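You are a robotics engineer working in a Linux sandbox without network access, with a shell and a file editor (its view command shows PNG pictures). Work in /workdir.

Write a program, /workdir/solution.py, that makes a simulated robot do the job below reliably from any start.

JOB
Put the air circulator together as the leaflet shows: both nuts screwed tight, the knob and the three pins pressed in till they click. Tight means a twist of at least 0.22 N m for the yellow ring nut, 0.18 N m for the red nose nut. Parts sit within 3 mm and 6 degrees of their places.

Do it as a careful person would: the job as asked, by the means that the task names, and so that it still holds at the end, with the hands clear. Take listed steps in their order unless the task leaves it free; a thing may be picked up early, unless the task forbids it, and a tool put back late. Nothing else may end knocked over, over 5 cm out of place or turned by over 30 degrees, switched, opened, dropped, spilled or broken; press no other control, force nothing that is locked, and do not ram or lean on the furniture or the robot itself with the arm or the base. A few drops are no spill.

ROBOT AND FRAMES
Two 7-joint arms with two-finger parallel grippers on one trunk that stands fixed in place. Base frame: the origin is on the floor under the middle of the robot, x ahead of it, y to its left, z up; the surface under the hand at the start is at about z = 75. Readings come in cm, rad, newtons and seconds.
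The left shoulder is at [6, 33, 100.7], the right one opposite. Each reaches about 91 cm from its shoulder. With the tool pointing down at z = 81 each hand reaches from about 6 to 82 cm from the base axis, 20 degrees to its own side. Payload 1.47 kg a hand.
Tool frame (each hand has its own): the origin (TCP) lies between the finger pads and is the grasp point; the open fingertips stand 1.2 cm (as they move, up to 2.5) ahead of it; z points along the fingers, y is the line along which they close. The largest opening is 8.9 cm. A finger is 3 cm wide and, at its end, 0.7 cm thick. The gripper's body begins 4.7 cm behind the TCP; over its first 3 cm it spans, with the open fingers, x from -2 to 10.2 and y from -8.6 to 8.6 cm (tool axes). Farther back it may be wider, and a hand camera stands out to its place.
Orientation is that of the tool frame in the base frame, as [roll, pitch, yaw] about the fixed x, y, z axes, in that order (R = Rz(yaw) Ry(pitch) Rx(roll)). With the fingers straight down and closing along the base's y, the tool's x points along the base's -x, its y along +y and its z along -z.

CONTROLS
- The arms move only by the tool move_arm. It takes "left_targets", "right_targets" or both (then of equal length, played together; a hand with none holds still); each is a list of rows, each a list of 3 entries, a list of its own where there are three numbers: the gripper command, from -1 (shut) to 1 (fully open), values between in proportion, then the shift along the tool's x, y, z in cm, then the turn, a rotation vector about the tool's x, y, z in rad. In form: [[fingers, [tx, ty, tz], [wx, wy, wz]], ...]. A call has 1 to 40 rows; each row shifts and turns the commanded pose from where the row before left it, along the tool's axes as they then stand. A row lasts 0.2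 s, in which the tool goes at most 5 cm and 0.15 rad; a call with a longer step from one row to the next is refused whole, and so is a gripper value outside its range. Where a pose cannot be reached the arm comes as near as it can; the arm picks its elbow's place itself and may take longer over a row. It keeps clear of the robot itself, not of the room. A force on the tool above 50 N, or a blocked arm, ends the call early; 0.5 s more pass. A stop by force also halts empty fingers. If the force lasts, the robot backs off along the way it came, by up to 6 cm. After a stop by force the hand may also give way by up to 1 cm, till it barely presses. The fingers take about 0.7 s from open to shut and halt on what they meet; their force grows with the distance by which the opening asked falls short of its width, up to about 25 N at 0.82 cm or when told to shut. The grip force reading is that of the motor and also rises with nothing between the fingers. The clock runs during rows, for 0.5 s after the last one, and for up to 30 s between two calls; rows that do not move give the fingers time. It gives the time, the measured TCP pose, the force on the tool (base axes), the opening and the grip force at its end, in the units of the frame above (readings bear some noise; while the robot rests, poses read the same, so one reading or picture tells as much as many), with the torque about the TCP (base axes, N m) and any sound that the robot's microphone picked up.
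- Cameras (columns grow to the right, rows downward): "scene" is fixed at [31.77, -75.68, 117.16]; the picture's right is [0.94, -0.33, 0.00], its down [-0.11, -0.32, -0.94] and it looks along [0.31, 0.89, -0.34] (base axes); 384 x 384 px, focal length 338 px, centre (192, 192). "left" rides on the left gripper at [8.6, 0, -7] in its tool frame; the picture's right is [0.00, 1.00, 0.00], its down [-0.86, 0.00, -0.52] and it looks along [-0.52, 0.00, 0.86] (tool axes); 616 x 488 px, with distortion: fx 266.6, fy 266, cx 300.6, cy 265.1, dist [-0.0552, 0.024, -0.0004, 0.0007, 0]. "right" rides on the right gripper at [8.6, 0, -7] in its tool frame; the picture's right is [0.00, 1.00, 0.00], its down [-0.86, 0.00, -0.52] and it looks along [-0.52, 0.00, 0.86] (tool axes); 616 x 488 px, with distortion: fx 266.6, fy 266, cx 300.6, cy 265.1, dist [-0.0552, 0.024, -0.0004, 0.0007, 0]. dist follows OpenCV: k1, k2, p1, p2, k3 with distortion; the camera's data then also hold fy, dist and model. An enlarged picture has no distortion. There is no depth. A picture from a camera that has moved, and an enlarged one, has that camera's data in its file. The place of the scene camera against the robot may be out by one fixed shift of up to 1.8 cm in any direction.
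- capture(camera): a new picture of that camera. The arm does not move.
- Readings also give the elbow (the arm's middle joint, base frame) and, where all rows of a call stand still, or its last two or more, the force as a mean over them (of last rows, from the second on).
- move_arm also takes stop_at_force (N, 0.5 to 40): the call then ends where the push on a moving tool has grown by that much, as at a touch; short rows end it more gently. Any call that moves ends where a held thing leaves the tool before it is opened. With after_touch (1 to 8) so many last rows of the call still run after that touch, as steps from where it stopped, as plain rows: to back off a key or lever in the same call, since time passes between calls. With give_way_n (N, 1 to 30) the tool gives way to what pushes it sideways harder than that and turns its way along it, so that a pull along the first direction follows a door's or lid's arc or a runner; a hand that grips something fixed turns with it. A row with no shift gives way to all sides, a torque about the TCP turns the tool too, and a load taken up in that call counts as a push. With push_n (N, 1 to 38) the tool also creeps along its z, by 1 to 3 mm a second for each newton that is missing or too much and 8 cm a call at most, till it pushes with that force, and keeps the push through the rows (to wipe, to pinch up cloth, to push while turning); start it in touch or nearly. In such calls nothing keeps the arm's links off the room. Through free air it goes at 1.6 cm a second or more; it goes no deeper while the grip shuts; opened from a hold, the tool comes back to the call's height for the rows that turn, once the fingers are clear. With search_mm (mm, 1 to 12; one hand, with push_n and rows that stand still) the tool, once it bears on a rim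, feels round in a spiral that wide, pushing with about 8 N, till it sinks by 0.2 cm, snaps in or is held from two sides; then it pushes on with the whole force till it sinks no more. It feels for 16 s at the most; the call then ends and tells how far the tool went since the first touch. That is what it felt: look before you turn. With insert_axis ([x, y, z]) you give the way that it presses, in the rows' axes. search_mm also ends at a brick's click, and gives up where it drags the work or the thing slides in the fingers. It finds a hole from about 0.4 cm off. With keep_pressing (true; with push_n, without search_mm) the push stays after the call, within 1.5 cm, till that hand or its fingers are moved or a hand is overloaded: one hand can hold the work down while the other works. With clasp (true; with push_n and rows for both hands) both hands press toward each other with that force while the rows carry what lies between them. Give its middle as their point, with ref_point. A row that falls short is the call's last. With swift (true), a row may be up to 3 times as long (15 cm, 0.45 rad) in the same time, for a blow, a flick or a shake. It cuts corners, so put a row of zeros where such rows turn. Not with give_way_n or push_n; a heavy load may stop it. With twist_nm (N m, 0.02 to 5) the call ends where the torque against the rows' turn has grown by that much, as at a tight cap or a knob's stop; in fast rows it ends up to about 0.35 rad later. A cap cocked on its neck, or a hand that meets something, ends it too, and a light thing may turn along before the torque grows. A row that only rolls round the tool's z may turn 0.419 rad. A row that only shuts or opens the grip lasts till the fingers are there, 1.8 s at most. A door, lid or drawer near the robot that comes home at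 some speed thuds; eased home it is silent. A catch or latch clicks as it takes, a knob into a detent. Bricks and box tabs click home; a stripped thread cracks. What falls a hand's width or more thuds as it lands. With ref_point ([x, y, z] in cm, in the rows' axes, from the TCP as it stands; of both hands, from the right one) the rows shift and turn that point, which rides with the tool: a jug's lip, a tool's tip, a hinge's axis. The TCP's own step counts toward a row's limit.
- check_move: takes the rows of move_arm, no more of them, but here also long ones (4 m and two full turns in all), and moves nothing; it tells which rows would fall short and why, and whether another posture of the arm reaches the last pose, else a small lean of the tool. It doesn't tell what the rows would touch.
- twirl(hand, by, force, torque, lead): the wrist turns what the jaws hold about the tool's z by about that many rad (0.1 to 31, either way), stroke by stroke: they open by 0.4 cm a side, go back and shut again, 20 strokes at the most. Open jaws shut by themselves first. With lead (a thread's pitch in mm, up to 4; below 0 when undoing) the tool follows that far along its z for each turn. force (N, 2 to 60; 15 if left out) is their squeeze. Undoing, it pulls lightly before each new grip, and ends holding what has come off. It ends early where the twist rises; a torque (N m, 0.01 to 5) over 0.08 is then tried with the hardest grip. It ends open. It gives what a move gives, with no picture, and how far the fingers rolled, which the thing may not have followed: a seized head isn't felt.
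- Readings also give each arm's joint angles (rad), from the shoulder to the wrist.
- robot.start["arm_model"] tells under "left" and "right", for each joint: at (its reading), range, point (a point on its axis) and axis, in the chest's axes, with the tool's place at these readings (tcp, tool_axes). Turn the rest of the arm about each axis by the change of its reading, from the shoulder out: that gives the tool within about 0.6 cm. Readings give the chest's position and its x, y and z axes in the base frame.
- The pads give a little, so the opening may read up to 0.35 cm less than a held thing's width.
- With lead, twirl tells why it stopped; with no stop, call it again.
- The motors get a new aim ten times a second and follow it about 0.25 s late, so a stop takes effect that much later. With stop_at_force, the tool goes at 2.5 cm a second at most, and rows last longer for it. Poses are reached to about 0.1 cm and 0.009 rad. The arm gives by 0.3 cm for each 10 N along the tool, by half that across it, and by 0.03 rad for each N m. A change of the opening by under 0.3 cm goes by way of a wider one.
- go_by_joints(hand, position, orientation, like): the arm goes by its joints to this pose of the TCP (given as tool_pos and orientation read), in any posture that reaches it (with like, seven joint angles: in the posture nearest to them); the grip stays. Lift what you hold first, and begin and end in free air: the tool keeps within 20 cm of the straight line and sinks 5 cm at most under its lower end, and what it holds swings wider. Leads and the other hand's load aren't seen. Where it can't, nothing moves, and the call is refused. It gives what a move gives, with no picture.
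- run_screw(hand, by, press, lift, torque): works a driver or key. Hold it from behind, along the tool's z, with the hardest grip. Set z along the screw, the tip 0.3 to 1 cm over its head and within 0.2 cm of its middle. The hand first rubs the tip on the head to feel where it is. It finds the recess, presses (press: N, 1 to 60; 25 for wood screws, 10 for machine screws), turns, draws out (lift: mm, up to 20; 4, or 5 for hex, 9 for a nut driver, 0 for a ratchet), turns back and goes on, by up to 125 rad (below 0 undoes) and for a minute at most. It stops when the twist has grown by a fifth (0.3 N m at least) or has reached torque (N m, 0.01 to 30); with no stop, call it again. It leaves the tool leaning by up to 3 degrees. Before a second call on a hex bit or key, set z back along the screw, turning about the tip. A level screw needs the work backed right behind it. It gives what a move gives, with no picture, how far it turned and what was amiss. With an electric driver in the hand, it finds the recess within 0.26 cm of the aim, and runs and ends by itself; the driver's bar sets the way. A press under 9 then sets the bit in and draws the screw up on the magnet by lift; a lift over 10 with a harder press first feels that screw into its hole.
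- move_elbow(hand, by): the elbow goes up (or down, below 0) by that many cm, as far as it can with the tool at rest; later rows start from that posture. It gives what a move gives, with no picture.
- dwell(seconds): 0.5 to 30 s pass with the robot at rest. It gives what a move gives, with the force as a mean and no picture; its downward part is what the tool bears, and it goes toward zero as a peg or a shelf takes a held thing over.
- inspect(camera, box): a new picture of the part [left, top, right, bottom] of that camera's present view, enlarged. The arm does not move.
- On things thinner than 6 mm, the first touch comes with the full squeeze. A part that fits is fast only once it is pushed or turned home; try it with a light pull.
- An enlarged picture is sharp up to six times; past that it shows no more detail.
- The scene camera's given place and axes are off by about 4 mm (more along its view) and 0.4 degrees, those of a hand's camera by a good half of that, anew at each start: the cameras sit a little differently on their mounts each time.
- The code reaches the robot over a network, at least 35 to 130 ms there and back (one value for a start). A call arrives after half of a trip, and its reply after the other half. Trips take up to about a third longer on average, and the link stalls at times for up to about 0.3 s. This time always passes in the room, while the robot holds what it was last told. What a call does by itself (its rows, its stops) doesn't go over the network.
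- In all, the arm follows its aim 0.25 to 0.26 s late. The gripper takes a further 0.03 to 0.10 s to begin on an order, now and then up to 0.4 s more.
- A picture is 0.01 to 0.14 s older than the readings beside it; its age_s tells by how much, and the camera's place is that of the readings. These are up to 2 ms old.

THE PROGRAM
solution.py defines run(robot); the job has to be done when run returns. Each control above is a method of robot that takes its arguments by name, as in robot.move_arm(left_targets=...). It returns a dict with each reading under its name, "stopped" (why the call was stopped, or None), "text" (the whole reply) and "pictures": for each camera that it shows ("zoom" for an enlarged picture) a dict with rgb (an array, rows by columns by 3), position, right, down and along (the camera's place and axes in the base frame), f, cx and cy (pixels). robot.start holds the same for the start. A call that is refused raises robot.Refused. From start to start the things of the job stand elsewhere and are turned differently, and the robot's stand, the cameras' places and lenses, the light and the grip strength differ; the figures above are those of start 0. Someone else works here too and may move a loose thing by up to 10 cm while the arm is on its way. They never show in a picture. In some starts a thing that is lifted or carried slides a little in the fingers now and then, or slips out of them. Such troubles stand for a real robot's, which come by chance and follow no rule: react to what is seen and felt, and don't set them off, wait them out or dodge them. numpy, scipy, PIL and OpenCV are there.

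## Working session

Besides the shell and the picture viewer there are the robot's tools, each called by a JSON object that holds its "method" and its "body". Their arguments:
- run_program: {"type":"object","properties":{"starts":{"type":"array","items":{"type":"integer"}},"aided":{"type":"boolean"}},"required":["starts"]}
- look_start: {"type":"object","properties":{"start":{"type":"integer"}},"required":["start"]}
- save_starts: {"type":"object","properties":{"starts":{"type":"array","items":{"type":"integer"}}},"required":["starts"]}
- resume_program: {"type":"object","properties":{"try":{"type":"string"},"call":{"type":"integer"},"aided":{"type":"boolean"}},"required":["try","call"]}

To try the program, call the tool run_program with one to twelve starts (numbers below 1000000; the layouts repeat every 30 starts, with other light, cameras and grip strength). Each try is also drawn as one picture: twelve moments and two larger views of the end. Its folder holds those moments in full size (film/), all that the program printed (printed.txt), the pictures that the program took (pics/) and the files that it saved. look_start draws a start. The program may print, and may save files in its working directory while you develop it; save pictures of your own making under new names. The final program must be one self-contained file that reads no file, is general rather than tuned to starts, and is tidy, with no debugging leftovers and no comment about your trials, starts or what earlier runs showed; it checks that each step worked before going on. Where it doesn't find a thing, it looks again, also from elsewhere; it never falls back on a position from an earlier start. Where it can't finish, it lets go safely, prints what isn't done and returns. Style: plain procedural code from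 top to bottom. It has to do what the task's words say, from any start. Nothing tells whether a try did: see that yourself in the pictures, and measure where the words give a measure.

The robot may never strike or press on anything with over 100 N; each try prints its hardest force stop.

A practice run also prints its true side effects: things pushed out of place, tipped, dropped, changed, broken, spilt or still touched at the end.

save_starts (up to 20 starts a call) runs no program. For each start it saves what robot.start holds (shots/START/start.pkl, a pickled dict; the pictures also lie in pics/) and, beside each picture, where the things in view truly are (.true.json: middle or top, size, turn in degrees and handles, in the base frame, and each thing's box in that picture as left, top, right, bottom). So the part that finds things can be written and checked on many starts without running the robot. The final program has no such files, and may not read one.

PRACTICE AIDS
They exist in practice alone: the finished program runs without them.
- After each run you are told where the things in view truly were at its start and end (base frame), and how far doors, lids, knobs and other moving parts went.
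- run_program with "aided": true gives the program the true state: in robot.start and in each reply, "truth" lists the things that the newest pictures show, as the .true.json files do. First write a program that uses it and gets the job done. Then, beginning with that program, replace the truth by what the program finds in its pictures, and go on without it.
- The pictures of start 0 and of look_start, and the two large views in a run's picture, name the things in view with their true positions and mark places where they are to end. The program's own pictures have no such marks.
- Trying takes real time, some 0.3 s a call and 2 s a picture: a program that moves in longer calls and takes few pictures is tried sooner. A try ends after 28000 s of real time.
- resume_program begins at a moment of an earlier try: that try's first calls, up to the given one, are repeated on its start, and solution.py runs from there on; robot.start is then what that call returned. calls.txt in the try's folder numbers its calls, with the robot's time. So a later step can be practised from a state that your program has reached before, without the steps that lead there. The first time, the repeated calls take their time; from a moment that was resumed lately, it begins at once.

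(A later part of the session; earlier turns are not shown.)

```bash
cd /workdir; for s in 62 63 66 67; do echo "== $s"; awk '/HOOK/{n=1} n' runs/030_start$s/log.txt | grep -v "move_ \|go_by\|genexpr\|NONE\|> find\|look_at\|track_fan" | cut -c1-185 | head -22; done
```

```text
== 62
 106  212.4 HOOK DROP ring nut [69.42 14.19 93.48] [70.29 11.34 85.9 ]
 108  215.0      dwell r 0  [ 36.04 -42.   107.98] F [ 0.  -0.7  0.1] w 8.87 J-0.1,-1.0,-0.5,2.7,0.3,1.0,-1.1 
 108  215.0 < insert False
 108  215.0 > set_down left ring nut [-1.18  0.    2.64] [54.5  -8.25 75.9 ]
 110  218.8 < set_down None
 110  218.8 > inspect_seat ring nut 0 False
 116  231.3   fit#22 inspect_seat ring nut score 0.20 [70.43 11.34 85.08] moved [ 0.12 -0.03 -0.12] tilt 1.3 yaw -0.8 | err [-0.25 -3.66 -0.02] yaw 71 tilt 8
 116  231.3 < inspect_seat (None, False)
 120  240.5   chart imp:60/29=1.08 fro:78/-22=0.85,90/23=0.32 rin: nos:62/-4=0.88 pin:52/1=0.97,51/11=0.89,60/-31=0.82,59/-29=0.23
 128  254.7   fit#23 fit_round_part ring nut score 0.79 [70.64 15.17 85.51] moved [ 0.11  0.42 -2.39] tilt 8.7 yaw 0.2 | err [-0.03  0.07  0.41] yaw 71 tilt 8
 128  254.7   fit#24 fit_round_part ring nut score 0.80 [70.63 15.18 85.49] moved [ 0.1   0.43 -2.41] tilt 9.0 yaw -119.3 | err [-0.04  0.08  0.39] yaw 71 tilt 8
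 128  254.7 < find_part [70.63 15.18 85.49]
 128  254.7 > move_aside ring nut [70.63 15.18 85.49]
 128  254.7 < move_aside None
 131  264.0   chart imp:60/29=1.07 fro:78/-22=0.85,90/22=0.33 rin: nos:62/-4=0.90 pin:52/1=0.96,51/11=0.87,60/-31=0.82,59/-29=0.17
 139  277.6   fit#26 fit_round_part ring nut score 0.80 [70.61 15.18 85.54] moved [ 0.25  0.39 -2.36] tilt 9.0 yaw 0.2 | err [-0.06  0.07  0.44] yaw 71 tilt 8
 139  277.6   fit#27 fit_round_part ring nut score 0.81 [70.61 15.17 85.53] moved [ 0.26  0.38 -2.37] tilt 8.9 yaw -1.0 | err [-0.05  0.07  0.43] yaw 71 tilt 8
 139  277.6 < find_part [70.61 15.17 85.53]
 139  277.6 > move_aside ring nut [70.61 15.17 85.53]
 139  277.6 < move_aside None
 142  286.6   chart imp:60/29=1.08 fro:78/-22=0.86,91/19=0.32,89/36=0.25 rin: nos:62/-4=0.89 pin:52/1=0.96,51/11=0.89,60/-31=0.81,60/-33=0.27
 150  314.9   fit#29 fit_round_part ring nut score 0.17 [71.04 15.33 81.79] moved [-0.37 -0.36  0.49] tilt 4.2 yaw -0.1 | err [ 0.39  0.36 -3.31] yaw 71 tilt 8
== 63
 112  215.2 HOOK DROP ring nut [62.72  7.6  93.35] [65.34  1.11 85.9 ]
 114  217.8      dwell r 0  [ 36.   -42.01 108.  ] F [-0.2 -0.6  0.1] w 8.88 J-0.1,-1.0,-0.5,2.7,0.3,1.0,-1.1 
 114  217.8 < insert False
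 114  217.8 > set_down left ring nut [-1.24 -0.    2.7 ] [ 51.  -11.   75.9]
 116  221.6 < set_down None
 116  221.6 > inspect_seat ring nut 0 False
 122  235.0   fit#22 inspect_seat ring nut score 0.17 [65.45  1.06 85.19] moved [ 0.08 -0.06 -0.01] tilt 3.6 yaw 0.5 | err [-1.51 -3.97  0.09] yaw 231 tilt 171
 122  235.0 < inspect_seat (None, False)
 126  241.8   chart imp:55/20=1.10 fro:77/-36=0.91,84/17=0.31,85/-13=0.31 rin: nos:50/-21=0.94 pin:62/-41=0.90,61/-15=0.90,52/-35=0.89,62/-43=0.34,52/-36=0.31
 134  255.8   fit#23 fit_round_part ring nut score 0.50 [67.    5.06 85.73] moved [ 0.4   0.39 -2.77] tilt 8.0 yaw 0.2 | err [-0.09  0.03  0.63] yaw 231 tilt 171
 134  255.8   fit#24 fit_round_part ring nut score 0.50 [67.    5.06 85.73] moved [ 0.4   0.39 -2.77] tilt 8.0 yaw 0.2 | err [-0.09  0.03  0.63] yaw 231 tilt 171
 134  255.8   fit#26 right_way_round ring nut score 0.62 [66.9   4.91 86.99] moved [ 0.08 -0.08 -0.08] tilt 171.7 yaw 0.5 | err [-0.05  0.    1.89] yaw 231 tilt 171
 134  255.8 < find_part [66.9   4.91 86.99]
 134  255.8 > move_aside ring nut [66.9   4.91 86.99]
 134  255.8 < move_aside None
 137  265.0   chart imp:55/20=1.10 fro:77/-36=0.91,85/4=0.36,84/27=0.30 rin: nos:50/-21=0.94 pin:61/-15=0.90,62/-41=0.89,51/-35=0.86,62/-43=0.33,52/-37=0.22
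 145  278.8   fit#27 fit_round_part ring nut score 0.54 [66.91  5.14 85.86] moved [ 0.37  0.48 -2.64] tilt 13.2 yaw -0.6 | err [-0.09 -0.02  0.76] yaw 231 tilt 171
 145  278.8   fit#28 fit_round_part ring nut score 0.54 [66.91  5.14 85.86] moved [ 0.37  0.48 -2.64] tilt 13.2 yaw -0.6 | err [-0.09 -0.02  0.76] yaw 231 tilt 171
 145  278.8   fit#30 right_way_round ring nut score 0.65 [66.94  4.86 87.02] moved [ 0.01  0.03 -0.15] tilt 167.6 yaw -0.7 | err [-0.07  0.01  1.92] yaw 231 tilt 171
 145  278.8 < find_part [66.94  4.86 87.02]
 145  278.8 > move_aside ring nut [66.94  4.86 87.02]
 145  278.8 < move_aside None
== 66
 184  497.5 HOOK DROP nose nut [62.87 -0.43 93.53] [65.6   1.19 90.8 ]
 186  500.0      dwell r 0  [ 35.99 -42.   108.01] F [ 0.3  0.  -0.2] w 8.88 J-0.1,-1.0,-0.5,2.7,0.3,1.0,-1.1 
 186  500.0 < insert False
 186  500.0 > set_down left nose nut [0.92 0.   3.12] [52.25 16.5  75.9 ]
 188  503.6 < set_down None
 188  503.6 > inspect_seat nose nut 0 False
 194  516.5   fit#33 inspect_seat nose nut score 0.14 [65.55  1.21 89.87] moved [-0.04  0.03 -0.23] tilt 1.5 yaw -0.1 | err [6.03 2.4  4.27] yaw 28 tilt 135
 194  516.5 < inspect_seat (None, False)
 198  522.7   chart fro:78/-36=0.88,88/-16=0.31,86/22=0.28 nos: pin:59/-43=0.93,50/-18=0.90,52/-42=0.85,58/-41=0.36,52/-44=0.32
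 207  544.7   fit#34 fit_round_part nose nut score 0.36 [59.19 -1.11 87.18] moved [-0.31  0.03  0.18] tilt 13.8 yaw 0.9 | err [-0.09  0.06  1.58] yaw 28 tilt 135
 207  544.7   fit#35 fit_round_part nose nut score 0.50 [60.   -1.18 86.93] moved [ 0.5  -0.04 -0.07] tilt 52.3 yaw -178.0 | err [-0.25  0.01  1.33] yaw 28 tilt 135
 207  544.7   fit#37 right_way_round nose nut score 0.59 [58.83 -1.24 88.12] moved [-0.02 -0.04  0.3 ] tilt 131.7 yaw -178.1 | err [ 0.04 -0.04  2.52] yaw 28 tilt 135
 207  544.7 < find_part [58.83 -1.24 88.12]
 207  544.7 > move_aside nose nut [58.83 -1.24 88.12]
 207  544.7 < move_aside None
 211  558.0   chart fro:78/-36=0.90,88/-16=0.30,86/21=0.28 nos: pin:59/-43=0.93,50/-18=0.90,52/-42=0.86,53/-44=0.37,58/-41=0.33
 221  592.0   fit#38 fit_round_part nose nut score 0.36 [59.29 -1.06 87.18] moved [-0.23  0.1   0.18] tilt 12.4 yaw 0.3 | err [-0.01  0.11  1.58] yaw 28 tilt 135
 221  592.0   fit#39 fit_round_part nose nut score 0.40 [59.84 -1.11 87.31] moved [0.33 0.05 0.31] tilt 43.1 yaw -179.0 | err [-0.3   0.13  1.71] yaw 28 tilt 135
 221  592.0   fit#41 right_way_round nose nut score 0.68 [58.87 -1.05 88.33] moved [ 0.01 -0.   -0.04] tilt 133.2 yaw -178.7 | err [0.06 0.12 2.73] yaw 28 tilt 135
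 243  628.8   chart fro:78/-36=0.89,88/-7=0.19,86/17=0.19 nos: pin:52/-42=0.94,59/-43=0.94,49/-18=0.92
 257  675.0   fit#42 fit_round_part nose nut score 0.38 [59.34 -1.05 87.07] moved [-0.14  0.14  0.07] tilt 10.4 yaw -0.4 | err [0.01 0.12 1.47] yaw 28 tilt 135
 257  675.0   fit#43 fit_round_part nose nut score 0.41 [59.27 -0.8  87.08] moved [-0.2   0.39  0.08] tilt 35.0 yaw -60.6 | err [ 0.1  -0.04  1.48] yaw 28 tilt 135
== 67
 157  441.6 HOOK DROP nose nut [65.31  0.52 93.43] [66.42  6.85 90.8 ]
 159  444.1      dwell r 0  [65.05  0.42 96.53] F [ 1.   0.2 -0.9] w 4.69 J0.6,0.4,-0.1,1.7,0.1,0.5,-0.1 
 159  444.1 < insert False
 159  444.1 > set_down right nose nut [-1.32 -0.    2.83] [51.5  19.75 75.9 ]
 161  447.8 < set_down None
 161  447.8 > inspect_seat nose nut 0 False
 169  460.6   fit#32 inspect_seat nose nut score 0.22 [66.41  7.06 90.  ] moved [-0.09  0.15 -0.1 ] tilt 1.1 yaw -0.1 | err [2.43 6.37 3.2 ] yaw 155 tilt 19
 169  460.6 < inspect_seat (None, False)
 172  464.7   chart fro:72/-26=0.86,85/-2=0.33,84/20=0.31 nos: pin:49/1=0.83,53/-12=0.81,57/-18=0.75,58/-20=0.29,54/-14=0.24
 180  485.1   fit#33 fit_round_part nose nut score 0.80 [64.32  0.81 87.57] moved [ 0.27  0.01 -0.03] tilt 18.5 yaw -0.8 | err [0.03 0.04 0.77] yaw 155 tilt 19
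 180  485.1   fit#34 fit_round_part nose nut score 0.80 [64.32  0.81 87.57] moved [ 0.28  0.   -0.03] tilt 18.5 yaw 122.6 | err [0.03 0.04 0.77] yaw 155 tilt 19
 180  485.1 < find_part [64.32  0.81 87.57]
 180  485.1 > move_aside nose nut [64.32  0.81 87.57]
 180  485.1 < move_aside None
 184  497.4   chart fro:72/-26=0.86,84/20=0.32,86/-5=0.30 nos: pin:49/1=0.84,57/-18=0.82,53/-12=0.82,58/-20=0.28,54/-14=0.22
 192  521.2   fit#35 fit_round_part nose nut score 0.84 [64.26  0.8  87.43] moved [ 0.25  0.02 -0.17] tilt 18.4 yaw -0.5 | err [-0.03  0.01  0.63] yaw 155 tilt 19
 192  521.2   fit#36 fit_round_part nose nut score 0.84 [64.26  0.8  87.42] moved [ 0.24  0.02 -0.18] tilt 18.4 yaw -120.9 | err [-0.03  0.02  0.62] yaw 155 tilt 19
 192  521.2 < find_part [64.26  0.8  87.42]
 192  521.2 > move_aside nose nut [64.26  0.8  87.42]
 192  521.2 < move_aside None
 195  531.6   chart fro:72/-26=0.86,85/21=0.30,85/-2=0.28 nos: pin:49/1=0.90,57/-18=0.77,53/-12=0.76,58/-20=0.25
 203  555.1   fit#37 fit_round_part nose nut score 0.81 [64.25  0.78 87.49] moved [ 0.16  0.04 -0.11] tilt 18.4 yaw -0.1 | err [-0.04  0.01  0.69] yaw 155 tilt 19
```

```bash
cd /workdir; grep -h -B1 -A3 "REFUSED" runs/036_start{76,79,93,95,98}/log.txt | grep -v "fit#\|chart\|find_part" | cut -c1-150; grep -c REFUSED runs/029_*/log.txt runs/035_*/log.txt | grep -v ":0"
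```

```text
 612 1455.4      move_ r 15  [ 36.09 -42.06 107.78] F [0.1 0.6 0.2] w 8.85 J-2.6,1.5,2.3,2.6,-0.5,1.1,-0.5 
 613 1455.4 REFUSED go_by_joints refused: it found no way there; nothing moved
 614 1457.8      move_ l 5  [ 49.85  32.03 104.95] F [-0.6  0.  -0.2] w 8.9 J-0.3,-0.5,0.3,2.5,0.2,0.6,-0.2 
 616 1459.8      move_ l 7  [ 48.3    8.02 104.08] F [ 0.   0.5 -0.6] w 8.9 J-0.4,-0.6,0.9,2.5,0.2,0.3,0.4 
 618 1462.7      move_ l 7  [ 60.07  24.04 103.9 ] F [ 0.2 -0.1  0.5] w 8.9 J0.1,0.0,-0.1,1.9,0.5,1.0,-1.3 
--
 653 1535.4      move_ r 15  [ 35.69 -41.75 107.87] F [-0.3  1.2  0. ] w 8.85 J-2.6,1.5,2.3,2.6,-0.5,1.1,-0.5 
 654 1535.4 REFUSED go_by_joints refused: it found no way there; nothing moved
 655 1537.9      move_ l 5  [ 49.9   32.06 105.07] F [-0.4  0.7 -0.1] w 8.9 J-0.3,-0.5,0.3,2.5,0.2,0.6,-0.2 
 657 1540.6      move_ l 7  [ 48.16   8.14 103.86] F [ 0.2 -0.6  0.2] w 8.9 J-0.3,-0.6,0.9,2.5,0.2,0.3,0.4 
 659 1543.4      move_ l 7  [ 60.16  23.75 104.26] F [ 0.2 -0.7  0.1] w 8.9 J0.1,0.0,-0.1,1.9,0.5,1.0,-1.3 
--
 315  865.8      move_ l 16  [ 36.04  41.99 107.93] F [ 0.   0.4 -0.2] w 8.85 J-2.8,1.3,2.4,2.7,-0.3,1.0,-0.7 
 316  865.8 REFUSED go_by_joints refused: it found no way there; nothing moved
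 319  874.4      go_by l 0  [ 35.99  41.98 107.97] F [ 0.4 -1.  -0.4] w 8.85 J-0.1,-1.0,-0.5,2.7,0.3,1.0,-1.1 
 320  878.2      move_ r 16  [ 53.7  -16.52  89.42] F [ 0.8  0.3 -0.7] w 8.88 J0.1,0.2,0.2,2.0,-0.0,0.9,-0.2 
--
 238  639.6      move_ l 17  [ 35.96  41.89 107.8 ] F [ 1.   0.  -0.7] w 8.86 J-2.8,1.3,2.4,2.7,-0.2,1.0,-0.7 
 239  639.6 REFUSED go_by_joints refused: it found no way there; nothing moved
 242  644.9      move_ l 20  [46.23 15.38 92.17] F [-0.2 -1.1 -0.3] w 8.86 J-2.1,0.3,2.6,2.6,-1.4,0.6,1.8 
 244  649.1      move_ l 18  [57.35 16.61 95.2 ] F [-1.1  0.   0.1] w 8.86 J-2.1,-0.4,2.3,1.8,0.3,1.2,-0.7 
--
 623 1525.6      move_ l 15  [ 36.17  42.13 107.84] F [0.2 0.3 0.1] w 8.87 J-2.9,0.5,2.3,2.2,-2.7,-1.0,1.7 
 624 1525.6 REFUSED go_by_joints refused: it found no way there; nothing moved
 625 1528.0      move_ l 5  [ 48.24  33.11 105.39] F [ 0.1  0.7 -1. ] w 8.87 J-3.0,0.2,3.0,2.0,-3.1,-0.8,3.0  left SHORT: row 5 (row 5: joint 1, 5 at 
 627 1528.8      move_ l 7  [ 48.26  32.08 105.38] F [ 0.  -0.1  0.8] w 8.87 J-3.0,0.2,3.0,2.0,-3.1,-0.7,3.0  left SHORT: row 1 (row 1: joint 1, 3, 5 
 629 1530.9      move_ l 7  [ 59.87  24.16 103.56] F [0.6 0.5 0.4] w 8.87 J-2.9,-0.6,2.5,1.2,-2.3,-1.4,1.7 
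--
 628 1554.9      move_ l 16  [ 36.03  41.84 108.02] F [ 0.5 -0.2  0.5] w 8.85 J-2.8,1.3,2.4,2.7,-0.2,1.0,-0.8 
 629 1554.9 REFUSED go_by_joints refused: it found no way there; nothing moved
runs/029_start35/log.txt:1
runs/029_start38/log.txt:2
runs/029_start39/log.txt:1
runs/035_start74/log.txt:1
runs/035_start76/log.txt:1
runs/035_start77/log.txt:1
runs/035_start78/log.txt:1
runs/035_start90/log.txt:1
runs/035_start91/log.txt:2
runs/035_start92/log.txt:2
runs/035_start93/log.txt:2
runs/035_start96/log.txt:2
runs/035_start97/log.txt:1
```

```bash
cd /workdir; ls; ls dev; wc -l dev/main.py; cat dev/build.sh; sed -n 1,420p dev/main.py
```

```text
dev
pics
runs
shots
solution.py
start0
tr.py
__pycache__
build.sh
cal.py
data.py
data2.py
dbg.py
find1.py
fit0.py
fit1.py
fits.py
hook_drop.py
hook_drop2.py
hook_drop3.py
hook_flip.py
hook_flip2.py
hook_flip3.py
lg
lib0.py
main.py
main_022.py
main_025.py
main_027.py
main_029.py
main_030.py
main_031.py
main_035.py
main_036.py
meas.py
models.py
mont.py
offline.py
plantest.py
refit.py
show.py
sm
stats.py
t1.py
t2.py
t3.py
tune.py
1525 dev/main.py
#!/bin/bash
# build.sh [stop_after] [resume pickle] [extra hook file]
cd /workdir
{ cat dev/main.py dev/dbg.py; echo "STOP_AFTER = ${1:-99}"; echo "RESUME = '${2}'"; [ -n "$3" ] && cat $3; } > solution.py
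python3 -c "import ast;ast.parse(open('solution.py').read())"
"""Puts the air circulator together in the order of its leaflet.

The hand cameras chart the table by colour; wire models fitted to the edges in close pictures then give each pose.
For every part a hand and a grip are chosen that suit both the place where it lies and its seat. The part is measured
again in the hand, fitted by touch, and looked at once it is let go.

Lengths are in cm. A pose is a pair (position, rotation matrix). A part has its origin in the middle of its foot and
its z along its axis; a guard has an ear on its x. The base has its origin under the shaft and its knob towards -x.
"""
import cv2
import numpy as np
from numpy.linalg import norm
from scipy.linalg import block_diag
from scipy.ndimage import gaussian_filter
from scipy.spatial.transform import Rotation

SIDES = {'left': 1, 'right': -1}
ZERO = np.zeros(3)
UP = np.array([0., 0., 1.])
UPRIGHT = np.eye(3)
FLIP = np.diag([1., -1., -1.])
BOARD_THICKNESS = 0.9
EARS = [10.07 * np.array([np.cos(a), np.sin(a), 0]) for a in np.radians([120, 0, -120])]
STEM = np.array([-12.17, 0, 0])

# size, height: bounding cylinder. width, band: thickness and heights of what the fingers take, rim: its distance from
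# the axis. floors: heights for the fingertips. seat: height of the foot over what carries it. entry, hover: heights
# over the seat of the first contact and of free air. push, searches: force (N) and search widths (mm) of the presses
# that help it home. slack: how high over the seat it may seem to stop. thread, twist: way down and final twist (N m)
# of a nut.
PARTS = {
    'knob': dict(size=1.4, height=1.75, width=2.7, band=(0, 1.5), floors=(0.3, 0.6),
                 seat=2.0, entry=1.15, hover=2.8, push=24, searches=[4], slack=0.6, snaps=True),
    'rear guard': dict(size=11.3, height=4.55, width=0.45, band=(3.2, 4.55), floors=(3.3,), rim=8.82,
                       seat=9.0, entry=1.6, hover=8.2, searches=[], slack=0.48),
    'ring nut': dict(size=2.3, height=1.4, width=4.45, band=(0, 1.35), floors=(0.2,),
                     seat=10.0, entry=0.6, hover=7.2, push=8, searches=[4], slack=0.3, thread=0.7, twist=0.33),
    'impeller': dict(size=7.6, height=2.95, width=3.65, band=(1.5, 2.95), floors=(1.75,),
                     seat=11.2, entry=4.3, hover=6.0, push=8, searches=[0, 4], slack=0.3),
    'nose nut': dict(size=1.5, height=1.9, width=2.9, band=(0, 1.45), floors=(0.3, 0.6),
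                     seat=14.9, entry=0.6, hover=2.3, push=8, searches=[4], slack=0.3, thread=0.7, twist=0.3),
    'front guard': dict(size=11.3, height=5.45, width=4.35, band=(3.9, 5.35), floors=(4.1,),
                        seat=4.2, entry=0.4, hover=2.5, push=8, searches=[4], slack=0.3),
    'pin': dict(size=0.8, height=2.6, width=1.58, band=(1.06, 2.45), floors=(0.2, 0.7, 1.25, 1.6),
                seat=-0.42, entry=1.15, hover=3.0, push=18, searches=[4], slack=0.6, snaps=True),
}
STEPS = [(name, 0) for name in PARTS] + [('pin', 1), ('pin', 2)]
GUARDS = ('rear guard', 'front guard')

# The small parts, with their colours (the knob is merely bright) and the leans in which they may be put down.
SMALL = {'knob': (None, (0.5, np.pi / 2, np.pi)), 'ring nut': ('yellow', (0.5, np.pi / 2, np.pi)),
         'nose nut': ('red', (0.5, np.pi / 2, np.pi)), 'pin': ('orange', (np.pi / 2, 2.1, np.pi))}

# What the hands must miss on the fan, as upright tubes: x, y, inner radius, outer radius, top.
TUBES = {
    'base': [(0, 0, 0, r, z) for r, z in ((10, 0.8), (8.3, 1.6), (4.2, 9.4), (1.2, 11.2), (0.35, 15.5))]
            + [(0, -5, 0, 2.2, 8), (0, 5, 0, 2.2, 8), (-11.7, 0, 0, 3.2, 2), (-13.6, -1.95, 0, 1.5, 2),
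               (-13.6, 1.95, 0, 1.5, 2), (STEM[0], 0, 0, 0.3, 3.15)],
    'knob': [(0, 0, 0, 1.4, 1.75)],
    'rear guard': [(0, 0, 6, 9.05, 4.55)] + [(x, y, 0, 1.2, 4.55) for x, y, _ in EARS],
    'ring nut': [(0, 0, 0, 2.3, 1.4)],
    'impeller': [(0, 0, 0, 7.6, 1.6), (0, 0, 0, 1.9, 3)],
    'nose nut': [(0, 0, 0, 1.5, 1.9)],
    'front guard': [(0, 0, 0, r, z) for r, z in ((9.05, 1.15), (8.8, 1.7), (8.4, 2.3), (7.8, 3), (7.1, 4), (2.2, 5.5))]
                   + [(x, y, 0, 1.15, 0.72) for x, y, _ in EARS],
    'pin': [(0, 0, 0, 0.8, 2.6)],
}

# Tones (log red/green, log blue/green, brightness) relative to the green of the board.
COLOURS = {
    'green': [(0, 0, 0), (0, 0, -0.2)],
    'wood': [(0.44, -0.16, 0.02), (0.41, -0.14, 0.09), (0.47, -0.2, -0.15)],
    'rack': [(0.35, -0.16, 0.19)],
    'floor': [(0.27, 0.03, 0.15)],
    'pale': [(0.2, 0.14, 0.27), (0.2, 0.14, 0.1)],
    'black': [(0.2, 0.13, -0.12), (0.19, 0.12, -0.45)],
    'blue': [(-0.17, 0.41, 0.06), (0.05, 0.31, 0.19), (-0.17, 0.41, -0.2)],
    'red': [(0.94, 0, -0.15), (0.78, 0.08, 0.09), (0.58, 0.12, 0.2), (0.7, -0.02, 0)],
    'orange': [(0.72, -0.6, -0.1), (0.66, -0.43, 0.04), (0.58, -0.25, 0.13)],
    'yellow': [(0.4, -0.77, 0), (0.38, -0.52, 0.15), (0.32, -0.36, 0.24)],
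}
CELL = 0.25
GRID = np.stack(np.meshgrid(np.arange(25, 110, CELL), np.arange(-80, 80, CELL), indexing='ij'), -1)
SCAN = np.linspace(-1, 1, 41)
SPINS = np.radians(np.arange(0, 360, 15))
AIM_ERROR = 0.08
LONGEST_STRETCH = 64.3
UPRIGHT_REACH = 68
PINCH_LIFT = 1.2
ATTEMPTS = 14

# Poses of the left hand as x, y, z, azimuth, lean; the right hand mirrors them.
REST = (36, 42, 108, -0.6, 0.8)
REST_POSTURE = [-0.1, -1.05, -0.5, 2.65, 0.3, 1.0, -1.1]
SURVEY = [(50, 32, 105, 0, 0.56), (48, 8, 104, -0.1, 0.8)]
SECOND_SURVEY = [(60, 24, 104, -1.05, 0.52), (52, 4, 104, 0.87, 0.44)]

world = {}


# ---------------------------------------------------------------- geometry

def unit(v):
    return v / (norm(v, axis=-1, keepdims=True) + 1e-9)


def turn(v):
    v = np.asarray(v, float)
    return Rotation.from_rotvec(v.reshape(-1, 3)).as_matrix().reshape(v.shape + (3,))


def yawed(angle):
    return turn(np.multiply.outer(angle, UP))


def rotvec(R):
    return Rotation.from_matrix(R).as_rotvec()


def wrap(angle):
    return (angle + np.pi) % (2 * np.pi) - np.pi


def tilt(R):
    return np.arccos(np.clip(R[2, 2], -1, 1))


def heading(R):
    return np.arctan2(R[1, 0], R[0, 0])


def leaning(azimuth, lean):
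    """Tool orientation with the camera towards the azimuth and the fingers leaning that way from straight down."""
    return yawed(azimuth) @ turn(np.multiply.outer(lean, [0, -1, 0])) @ FLIP


def carry(pose, point):
    return pose[0] + (pose[1] @ np.asarray(point, float)[..., None])[..., 0]


def compose(a, b):
    return carry(a, b[0]), a[1] @ b[1]


def inverse(pose):
    return -pose[1].T @ pose[0], pose[1].T


def raised(pose, by):
    return pose[0] + by * UP, pose[1]


def cell(points):
    index = np.round((np.asarray(points)[..., :2] - GRID[0, 0]) / CELL).astype(int)
    return tuple(np.clip(index[..., k], 0, GRID.shape[k] - 1) for k in (0, 1))


# ---------------------------------------------------------------- wire models: rows of a point and its tangent

def line(a, b, count):
    a, b = np.array(a, float), np.array(b, float)
    return np.c_[np.linspace(a, b, count), np.tile(unit(b - a), (count, 1))]


def circle(radius, z, count, x=0, y=0):
    a = np.arange(count) * 2 * np.pi / count
    return np.c_[x + radius * np.cos(a), y + radius * np.sin(a), 0 * a + z, -np.sin(a), np.cos(a), 0 * a]


def ear_circles(radius, z, count):
    return [circle(radius, z, count, x, y) for x, y, _ in EARS]


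def mouth(outer, inner):
    return [circle(outer, 0, 42), circle(inner, outer - inner, 18)]


def lathe(*profile):
    return np.vstack([circle(radius, z, 48)[:, :3] for radius, z in profile])


FINGER = np.vstack([line([1.1, 4.44, 1.13], [-1.1, 4.45, 1.13], 14), line([-1.3, 4.37, 0.93], [-1.3, 4.36, -2.07], 14),
                    line([1.52, 4.69, 1.03], [1.52, 5.04, 1.03], 10), line([1.45, 5.2, 0.93], [1.45, 5.2, 0.23], 6),
                    line([1, 5.6, -0.07], [1, 5.64, -2.07], 14)])
REAR_HUB = [circle(1.44, 0.28, 30), circle(2.99, 0.28, 40), circle(4.21, 0.28, 30)]
FRONT_HUB = lathe((2.19, 3.9), (2.19, 5.39)), 50
IMPELLER_HUB = [circle(1.89, 2.92, 60), circle(0.4, 2.95, 30)]
REAR_EARS = ear_circles(1.16, 4.54, 20) + ear_circles(0.33, 4.54, 12)
FRONT_EARS = ear_circles(1.12, 0.72, 20) + ear_circles(0.44, 0.72, 12)
TO_CAMERA = turn([0, -0.547, 0]) @ FLIP
TONGUE = np.array([(x, side * y, z) for side in (-1, 1) for x, y, z in (
    (-14.8, 2.9, 0.1), (-14.55, 3.14, 0.1), (-9.5, 3.14, 0.1), (-14.8, 2.9, 1.7), (-14.55, 3.14, 1.7),
    (-9.5, 3.14, 1.7), (-14.55, 2.9, 1.95), (-9.5, 2.9, 1.95))])

# lines, under: edges seen from above and from below. solids: convex bodies, the nearest first, with the number of
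# points on each outline.
MODELS = {
    'fingers': dict(middle=0, lines=[FINGER * [1, side, 1, 1, side, 1] @ block_diag(TO_CAMERA, TO_CAMERA)
                                     for side in (-1, 1)]),
    'base': dict(middle=4, lines=[circle(4.1, 8.9, 40), circle(0.72, 11.2, 40)],
                 solids=[(TONGUE, 70), (lathe((9.98, 0.1), (9.98, 0.8)), 70)]),
    'collar': dict(middle=11.2, lines=[circle(0.7, 11.2, 60)]),
    'knob': dict(middle=0.9, lines=[circle(1.2, 1.72, 30)], under=mouth(0.49, 0.31),
                 solids=[(lathe((1.35, 0), (1.35, 1.5), (1.2, 1.72)), 70)]),
    'rear guard': dict(middle=2, lines=[circle(9.02, 4.55, 80), circle(8.62, 4.55, 40), *REAR_HUB, *REAR_EARS]),
    'rear guard hub': dict(middle=0.28, lines=REAR_HUB),
    'rear guard ears': dict(middle=2, lines=REAR_EARS),
    'ring nut': dict(middle=0.7, lines=[circle(1.43, 1.39, 40)], under=mouth(1.55, 1.42),
                     solids=[(lathe((2.27, -0.05), (2.27, 1.33)), 70)]),
    'impeller': dict(middle=3, lines=IMPELLER_HUB),
    'impeller hub': dict(middle=3, lines=IMPELLER_HUB),
    'nose nut': dict(middle=1, lines=[circle(1.1, 1.88, 30)], under=mouth(0.56, 0.43),
                     solids=[(lathe((1.46, -0.05), (1.46, 1.4), (1.1, 1.88)), 70)]),
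    'front guard': dict(middle=2, lines=[circle(7.03, 3.25, 30), *FRONT_EARS],
                        solids=[FRONT_HUB, (lathe((9.02, 0.4), (9.02, 1.1)), 80)]),
    'front guard hub': dict(middle=4.6, lines=[circle(2.15, 5.42, 30)], solids=[FRONT_HUB]),
    'front guard ears': dict(middle=2, lines=FRONT_EARS),
    'pin': dict(middle=1.85, lines=[circle(0.7, 2.57, 20)], under=[circle(0.17, 0, 24)],
                solids=[(lathe((0.78, 1.12), (0.78, 2.42), (0.7, 2.57)), 60),
                        (lathe((0.17, 0), (0.3, 0.4), (0.3, 1.05)), 30)]),
}
MODELS.update({name + ' foot': dict(middle=0, lines=[], under=MODELS[name]['under']) for name in SMALL})


# ---------------------------------------------------------------- the robot and its shape

def call(control, **arguments):
    try:
        reply = getattr(world['robot'], control)(**arguments)
    except world['robot'].Refused as refusal:
        return {'stopped': f'refused: {refusal}'}
    if 'left_tool_pos' in reply:
        world['readings'] = reply
    world['clicks'] += 'heard: snap' in reply['text']
    return reply


def reading(hand, name):
    return np.array(world['readings'][f'{hand}_{name}'], float)


def tool(hand):
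    return reading(hand, 'tool_pos'), Rotation.from_euler('xyz', reading(hand, 'orientation')).as_matrix()


def station(hand, x, y, z, azimuth, lean):
    return np.array([x, y * SIDES[hand], z], float), leaning(azimuth * SIDES[hand], lean)


def bearing(hand, points):
    way = points - world['shoulders'][hand]
    return np.arctan2(way[..., 1], way[..., 0])


def span(hand, points):
    return norm(points[..., :2] - world['shoulders'][hand][:2], axis=-1)


def nearest_hand(point):
    return min(SIDES, key=lambda hand: span(hand, point))


def stretch(hand, pose):
    """Distance from the shoulder to the wrist joint."""
    z = pose[1][..., 2]
    way = pose[0] - 24.7 * z - world['shoulders'][hand]
    return np.hypot((way * z).sum(-1), norm(np.cross(way, z), axis=-1) - 7.6)


def swing_and_roll(hand, pose):
    """Splits an orientation into the swing of the fingers from straight down and the roll from the arm's bearing."""
    z = pose[1][..., 2]
    swing = unit(np.cross(z, UP)) * np.arccos(np.clip(-z[..., 2:], -1, 1))
    plumb = turn(-swing) @ pose[1]
    return swing, wrap(np.arctan2(plumb[..., 1, 0], plumb[..., 0, 0]) - bearing(hand, pose[0]))


def fingertip(width):
    """How far the fingertips stand ahead of the TCP at this opening."""
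    return np.sqrt(5.5 ** 2 - (width / 2 - 0.9) ** 2) - 2.974


def knuckle(width):
    return np.array([0, 5.2 + 0.36 * width, 1.9 * fingertip(width) - 9])


def gripper(width, stroke=0):
    """Balls (x, y, z, radius) in the tool frame that cover the hand, also as it shuts by the stroke, and the wrist."""
    half, end = width / 2, fingertip(width)
    profile = [(0, 0), (0.7, 0), (0, 1), (1.2, 1.2), (1.2, 3), (-stroke / 2, end - fingertip(width - stroke))]
    side = [(x, half + y, end - back, 0) for x in np.linspace(-1.5, 1.5, 5) for y, back in profile]
    side += [(*point, 1.3) for point in np.linspace([0, half + 1.2, end - 4], knuckle(width) - [0, 0.7, 0], 3)]
    side += [(0.4, 3, -7.3, 2.9), (0, 2, -12, 4.1)]
    middle = [(0.4, 0, -7.3, 2.9), (-4, 0, -9, 2.3), (-4, 0, -11, 2.3), (9.2, 0, -8.2, 2.8), (6, 0, -11, 2.2),
              (0, 0, -17, 5), (0, 0, -25, 6.5)]
    return np.vstack([side, np.array(side) * [1, -1, 1, 1], middle])


def arm(hand, poses, balls):
    """Middles and radii of the balls at each of the poses, with two more for the forearm."""
    p, R = poses
    wrist = p - 24.7 * R[..., 2]
    forearm = wrist[..., None, :] + unit(world['shoulders'][hand] - wrist)[..., None, :] * [[8], [18]]
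    middles = p[..., None, :] + balls[:, :3] @ np.swapaxes(R, -1, -2)
    return np.concatenate([middles, forearm], -2).astype(np.float32), np.r_[balls[:, 3], 6.5, 6].astype(np.float32)


# ---------------------------------------------------------------- what stands in the way

def fan_tubes(base):
    for name, pose in [('base', (ZERO, UPRIGHT))] + world['fitted']:
        for x, y, inner, outer, top in TUBES[name]:
            x, y, bottom = carry(compose(base, pose), (x, y, 0))
            yield x, y, inner, outer, bottom, bottom + top


def obstacles(points, ducking=False):
    """Yields for each obstacle its level distance from the points and the height of its top.

    The room under the fitted parts counts as free only for a hand that is ducking.
    """
    tubes = [(p[0], p[1], 0, PARTS[name]['size'], 0, p[2] + PARTS[name]['height']) for name, p in world['loose']]
    for x, y, inner, outer, bottom, top in np.float32(tubes + list(fan_tubes(world['base']))):
        r = np.hypot(points[..., 0] - x, points[..., 1] - y)
        distance = np.maximum(np.maximum(inner - r, r - outer), 0)
        yield np.hypot(distance, np.maximum(bottom - points[..., 2], 0)) if ducking else distance, top
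    cells = cell(points)
    for distance, height in world['areas']:
        yield distance[cells], world['level'] + height


def clearance(hand, poses, balls, ducking=False):
    """For each tool pose, a cost for what the arm comes near, and how far it has to rise to pass over everything."""
    points, radii = arm(hand, poses, balls)
    bottoms = points[..., 2] - radii
    cost, rise = 0, np.maximum(world['level'] + 6.5 - bottoms, 0).max(-1)
    for distance, top in obstacles(points, ducking):
        gap = (np.hypot(distance, np.maximum(points[..., 2] - top, 0)) - radii).min(-1)
        cost += np.where(gap > 0.08, 1.2 * np.exp(-abs(gap) / 0.6), np.inf)
        rise = np.maximum(rise, np.where(distance < radii + 2, top + 2 - bottoms, 0).max(-1))
    return cost, rise


def awkwardness(hand, poses, balls, lift=0, ducking=False):
    """A cost for each tool pose; infinite where the arm would touch something or can't reach it, also when lifted."""
    longest = np.maximum(stretch(hand, poses), stretch(hand, raised(poses, lift)))
    roll = abs(swing_and_roll(hand, poses)[1])
    resting = station(next(other for other in SIDES if other != hand), *REST)[0]
    apart = np.minimum(*[norm(poses[0] - back * poses[1][..., 2] - resting, axis=-1) for back in (5, 22)])
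    possible = (longest < LONGEST_STRETCH) & (stretch(hand, poses) > 24) & (roll < 2.5) & (apart > 20)
    possible &= poses[1][..., 2, 2] < -0.4
    cost = np.where(possible, 0.015 * np.maximum(longest - 57, 0) ** 2 + 0.08 * roll ** 2, np.inf)
    poses = poses[0][possible], poses[1][possible]
    nearness, rise = clearance(hand, poses, balls, ducking)
    cost[possible] += nearness + 2 * np.maximum(stretch(hand, raised(poses, rise[:, None])) - LONGEST_STRETCH, 0)
    return cost


# ---------------------------------------------------------------- moving

def play(hand, steps, **options):
    rows = [[world['fingers'][hand], np.asarray(shift).tolist(), np.asarray(spin).tolist()] for shift, spin in steps]
    return call('move_arm', **{hand + '_targets': rows}, **options)


def set_fingers(hand, width):
    world['fingers'][hand] = float(np.clip(width / 8.9 * 2 - 1, -1, 1))


def work_fingers(hand, width):
    set_fingers(hand, width)
    play(hand, [(ZERO, ZERO)])


def holds(hand, width):
    return max(width - 0.45, 0.08) < reading(hand, 'grip_width') < width + 0.45


def glide(hand, poses, step=4., **options):
    """Moves the tool in straight lines through the poses; tells whether nothing stopped it."""
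    p, R = tool(hand)
    steps = []
    for q, Q in poses:
        spin = rotvec(R.T @ Q)
        count = int(max(norm(q - p) / step, norm(spin) / 0.145)) + 1
        for _ in range(count):
            steps.append((R.T @ (q - p) / count, spin / count))
            R = R @ turn(spin / count)
        p = q
    for first in range(0, len(steps), 40):
        reply = play(hand, steps[first:first + 40], **options)
        if reply['stopped'] or 'out of reach' in reply['text']:
            return not reply['stopped']
    return True


def feel(hand, shift, force):
    """Moves slowly by the shift; tells whether the tool got there without meeting that force."""
    p, R = tool(hand)
    return glide(hand, [(p + shift, R)], step=0.4, stop_at_force=force)


def settle(hand, goal, point=ZERO, within=0.05):
    """Corrects the tool until this point of its frame is where the goal wants it."""
    for _ in range(7):
        miss = carry(goal, point) - carry(tool(hand), point)
        if norm(miss[:2]) < within and abs(miss[2]) < 0.12 and norm(rotvec(goal[1].T @ tool(hand)[1])) < 0.012:
            return True
        if not glide(hand, [goal], step=0.5, stop_at_force=5):
            return False
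    return norm(carry(goal, point) - carry(tool(hand), point)) < 0.3


def route(hand, goal, balls, start=None):
    """Poses from here, or from the start, to the goal: straight up, over everything in the way, and straight down."""
    here = start or tool(hand)
    (swing, roll), (last_swing, last_roll) = swing_and_roll(hand, here), swing_and_roll(hand, goal)
    wrist = roll if start else SIDES[hand] * reading(hand, 'joint angles')[6]
    roll = wrist + wrap(roll - wrist)
    turning = abs(last_roll - roll) + norm(last_swing - swing)
```

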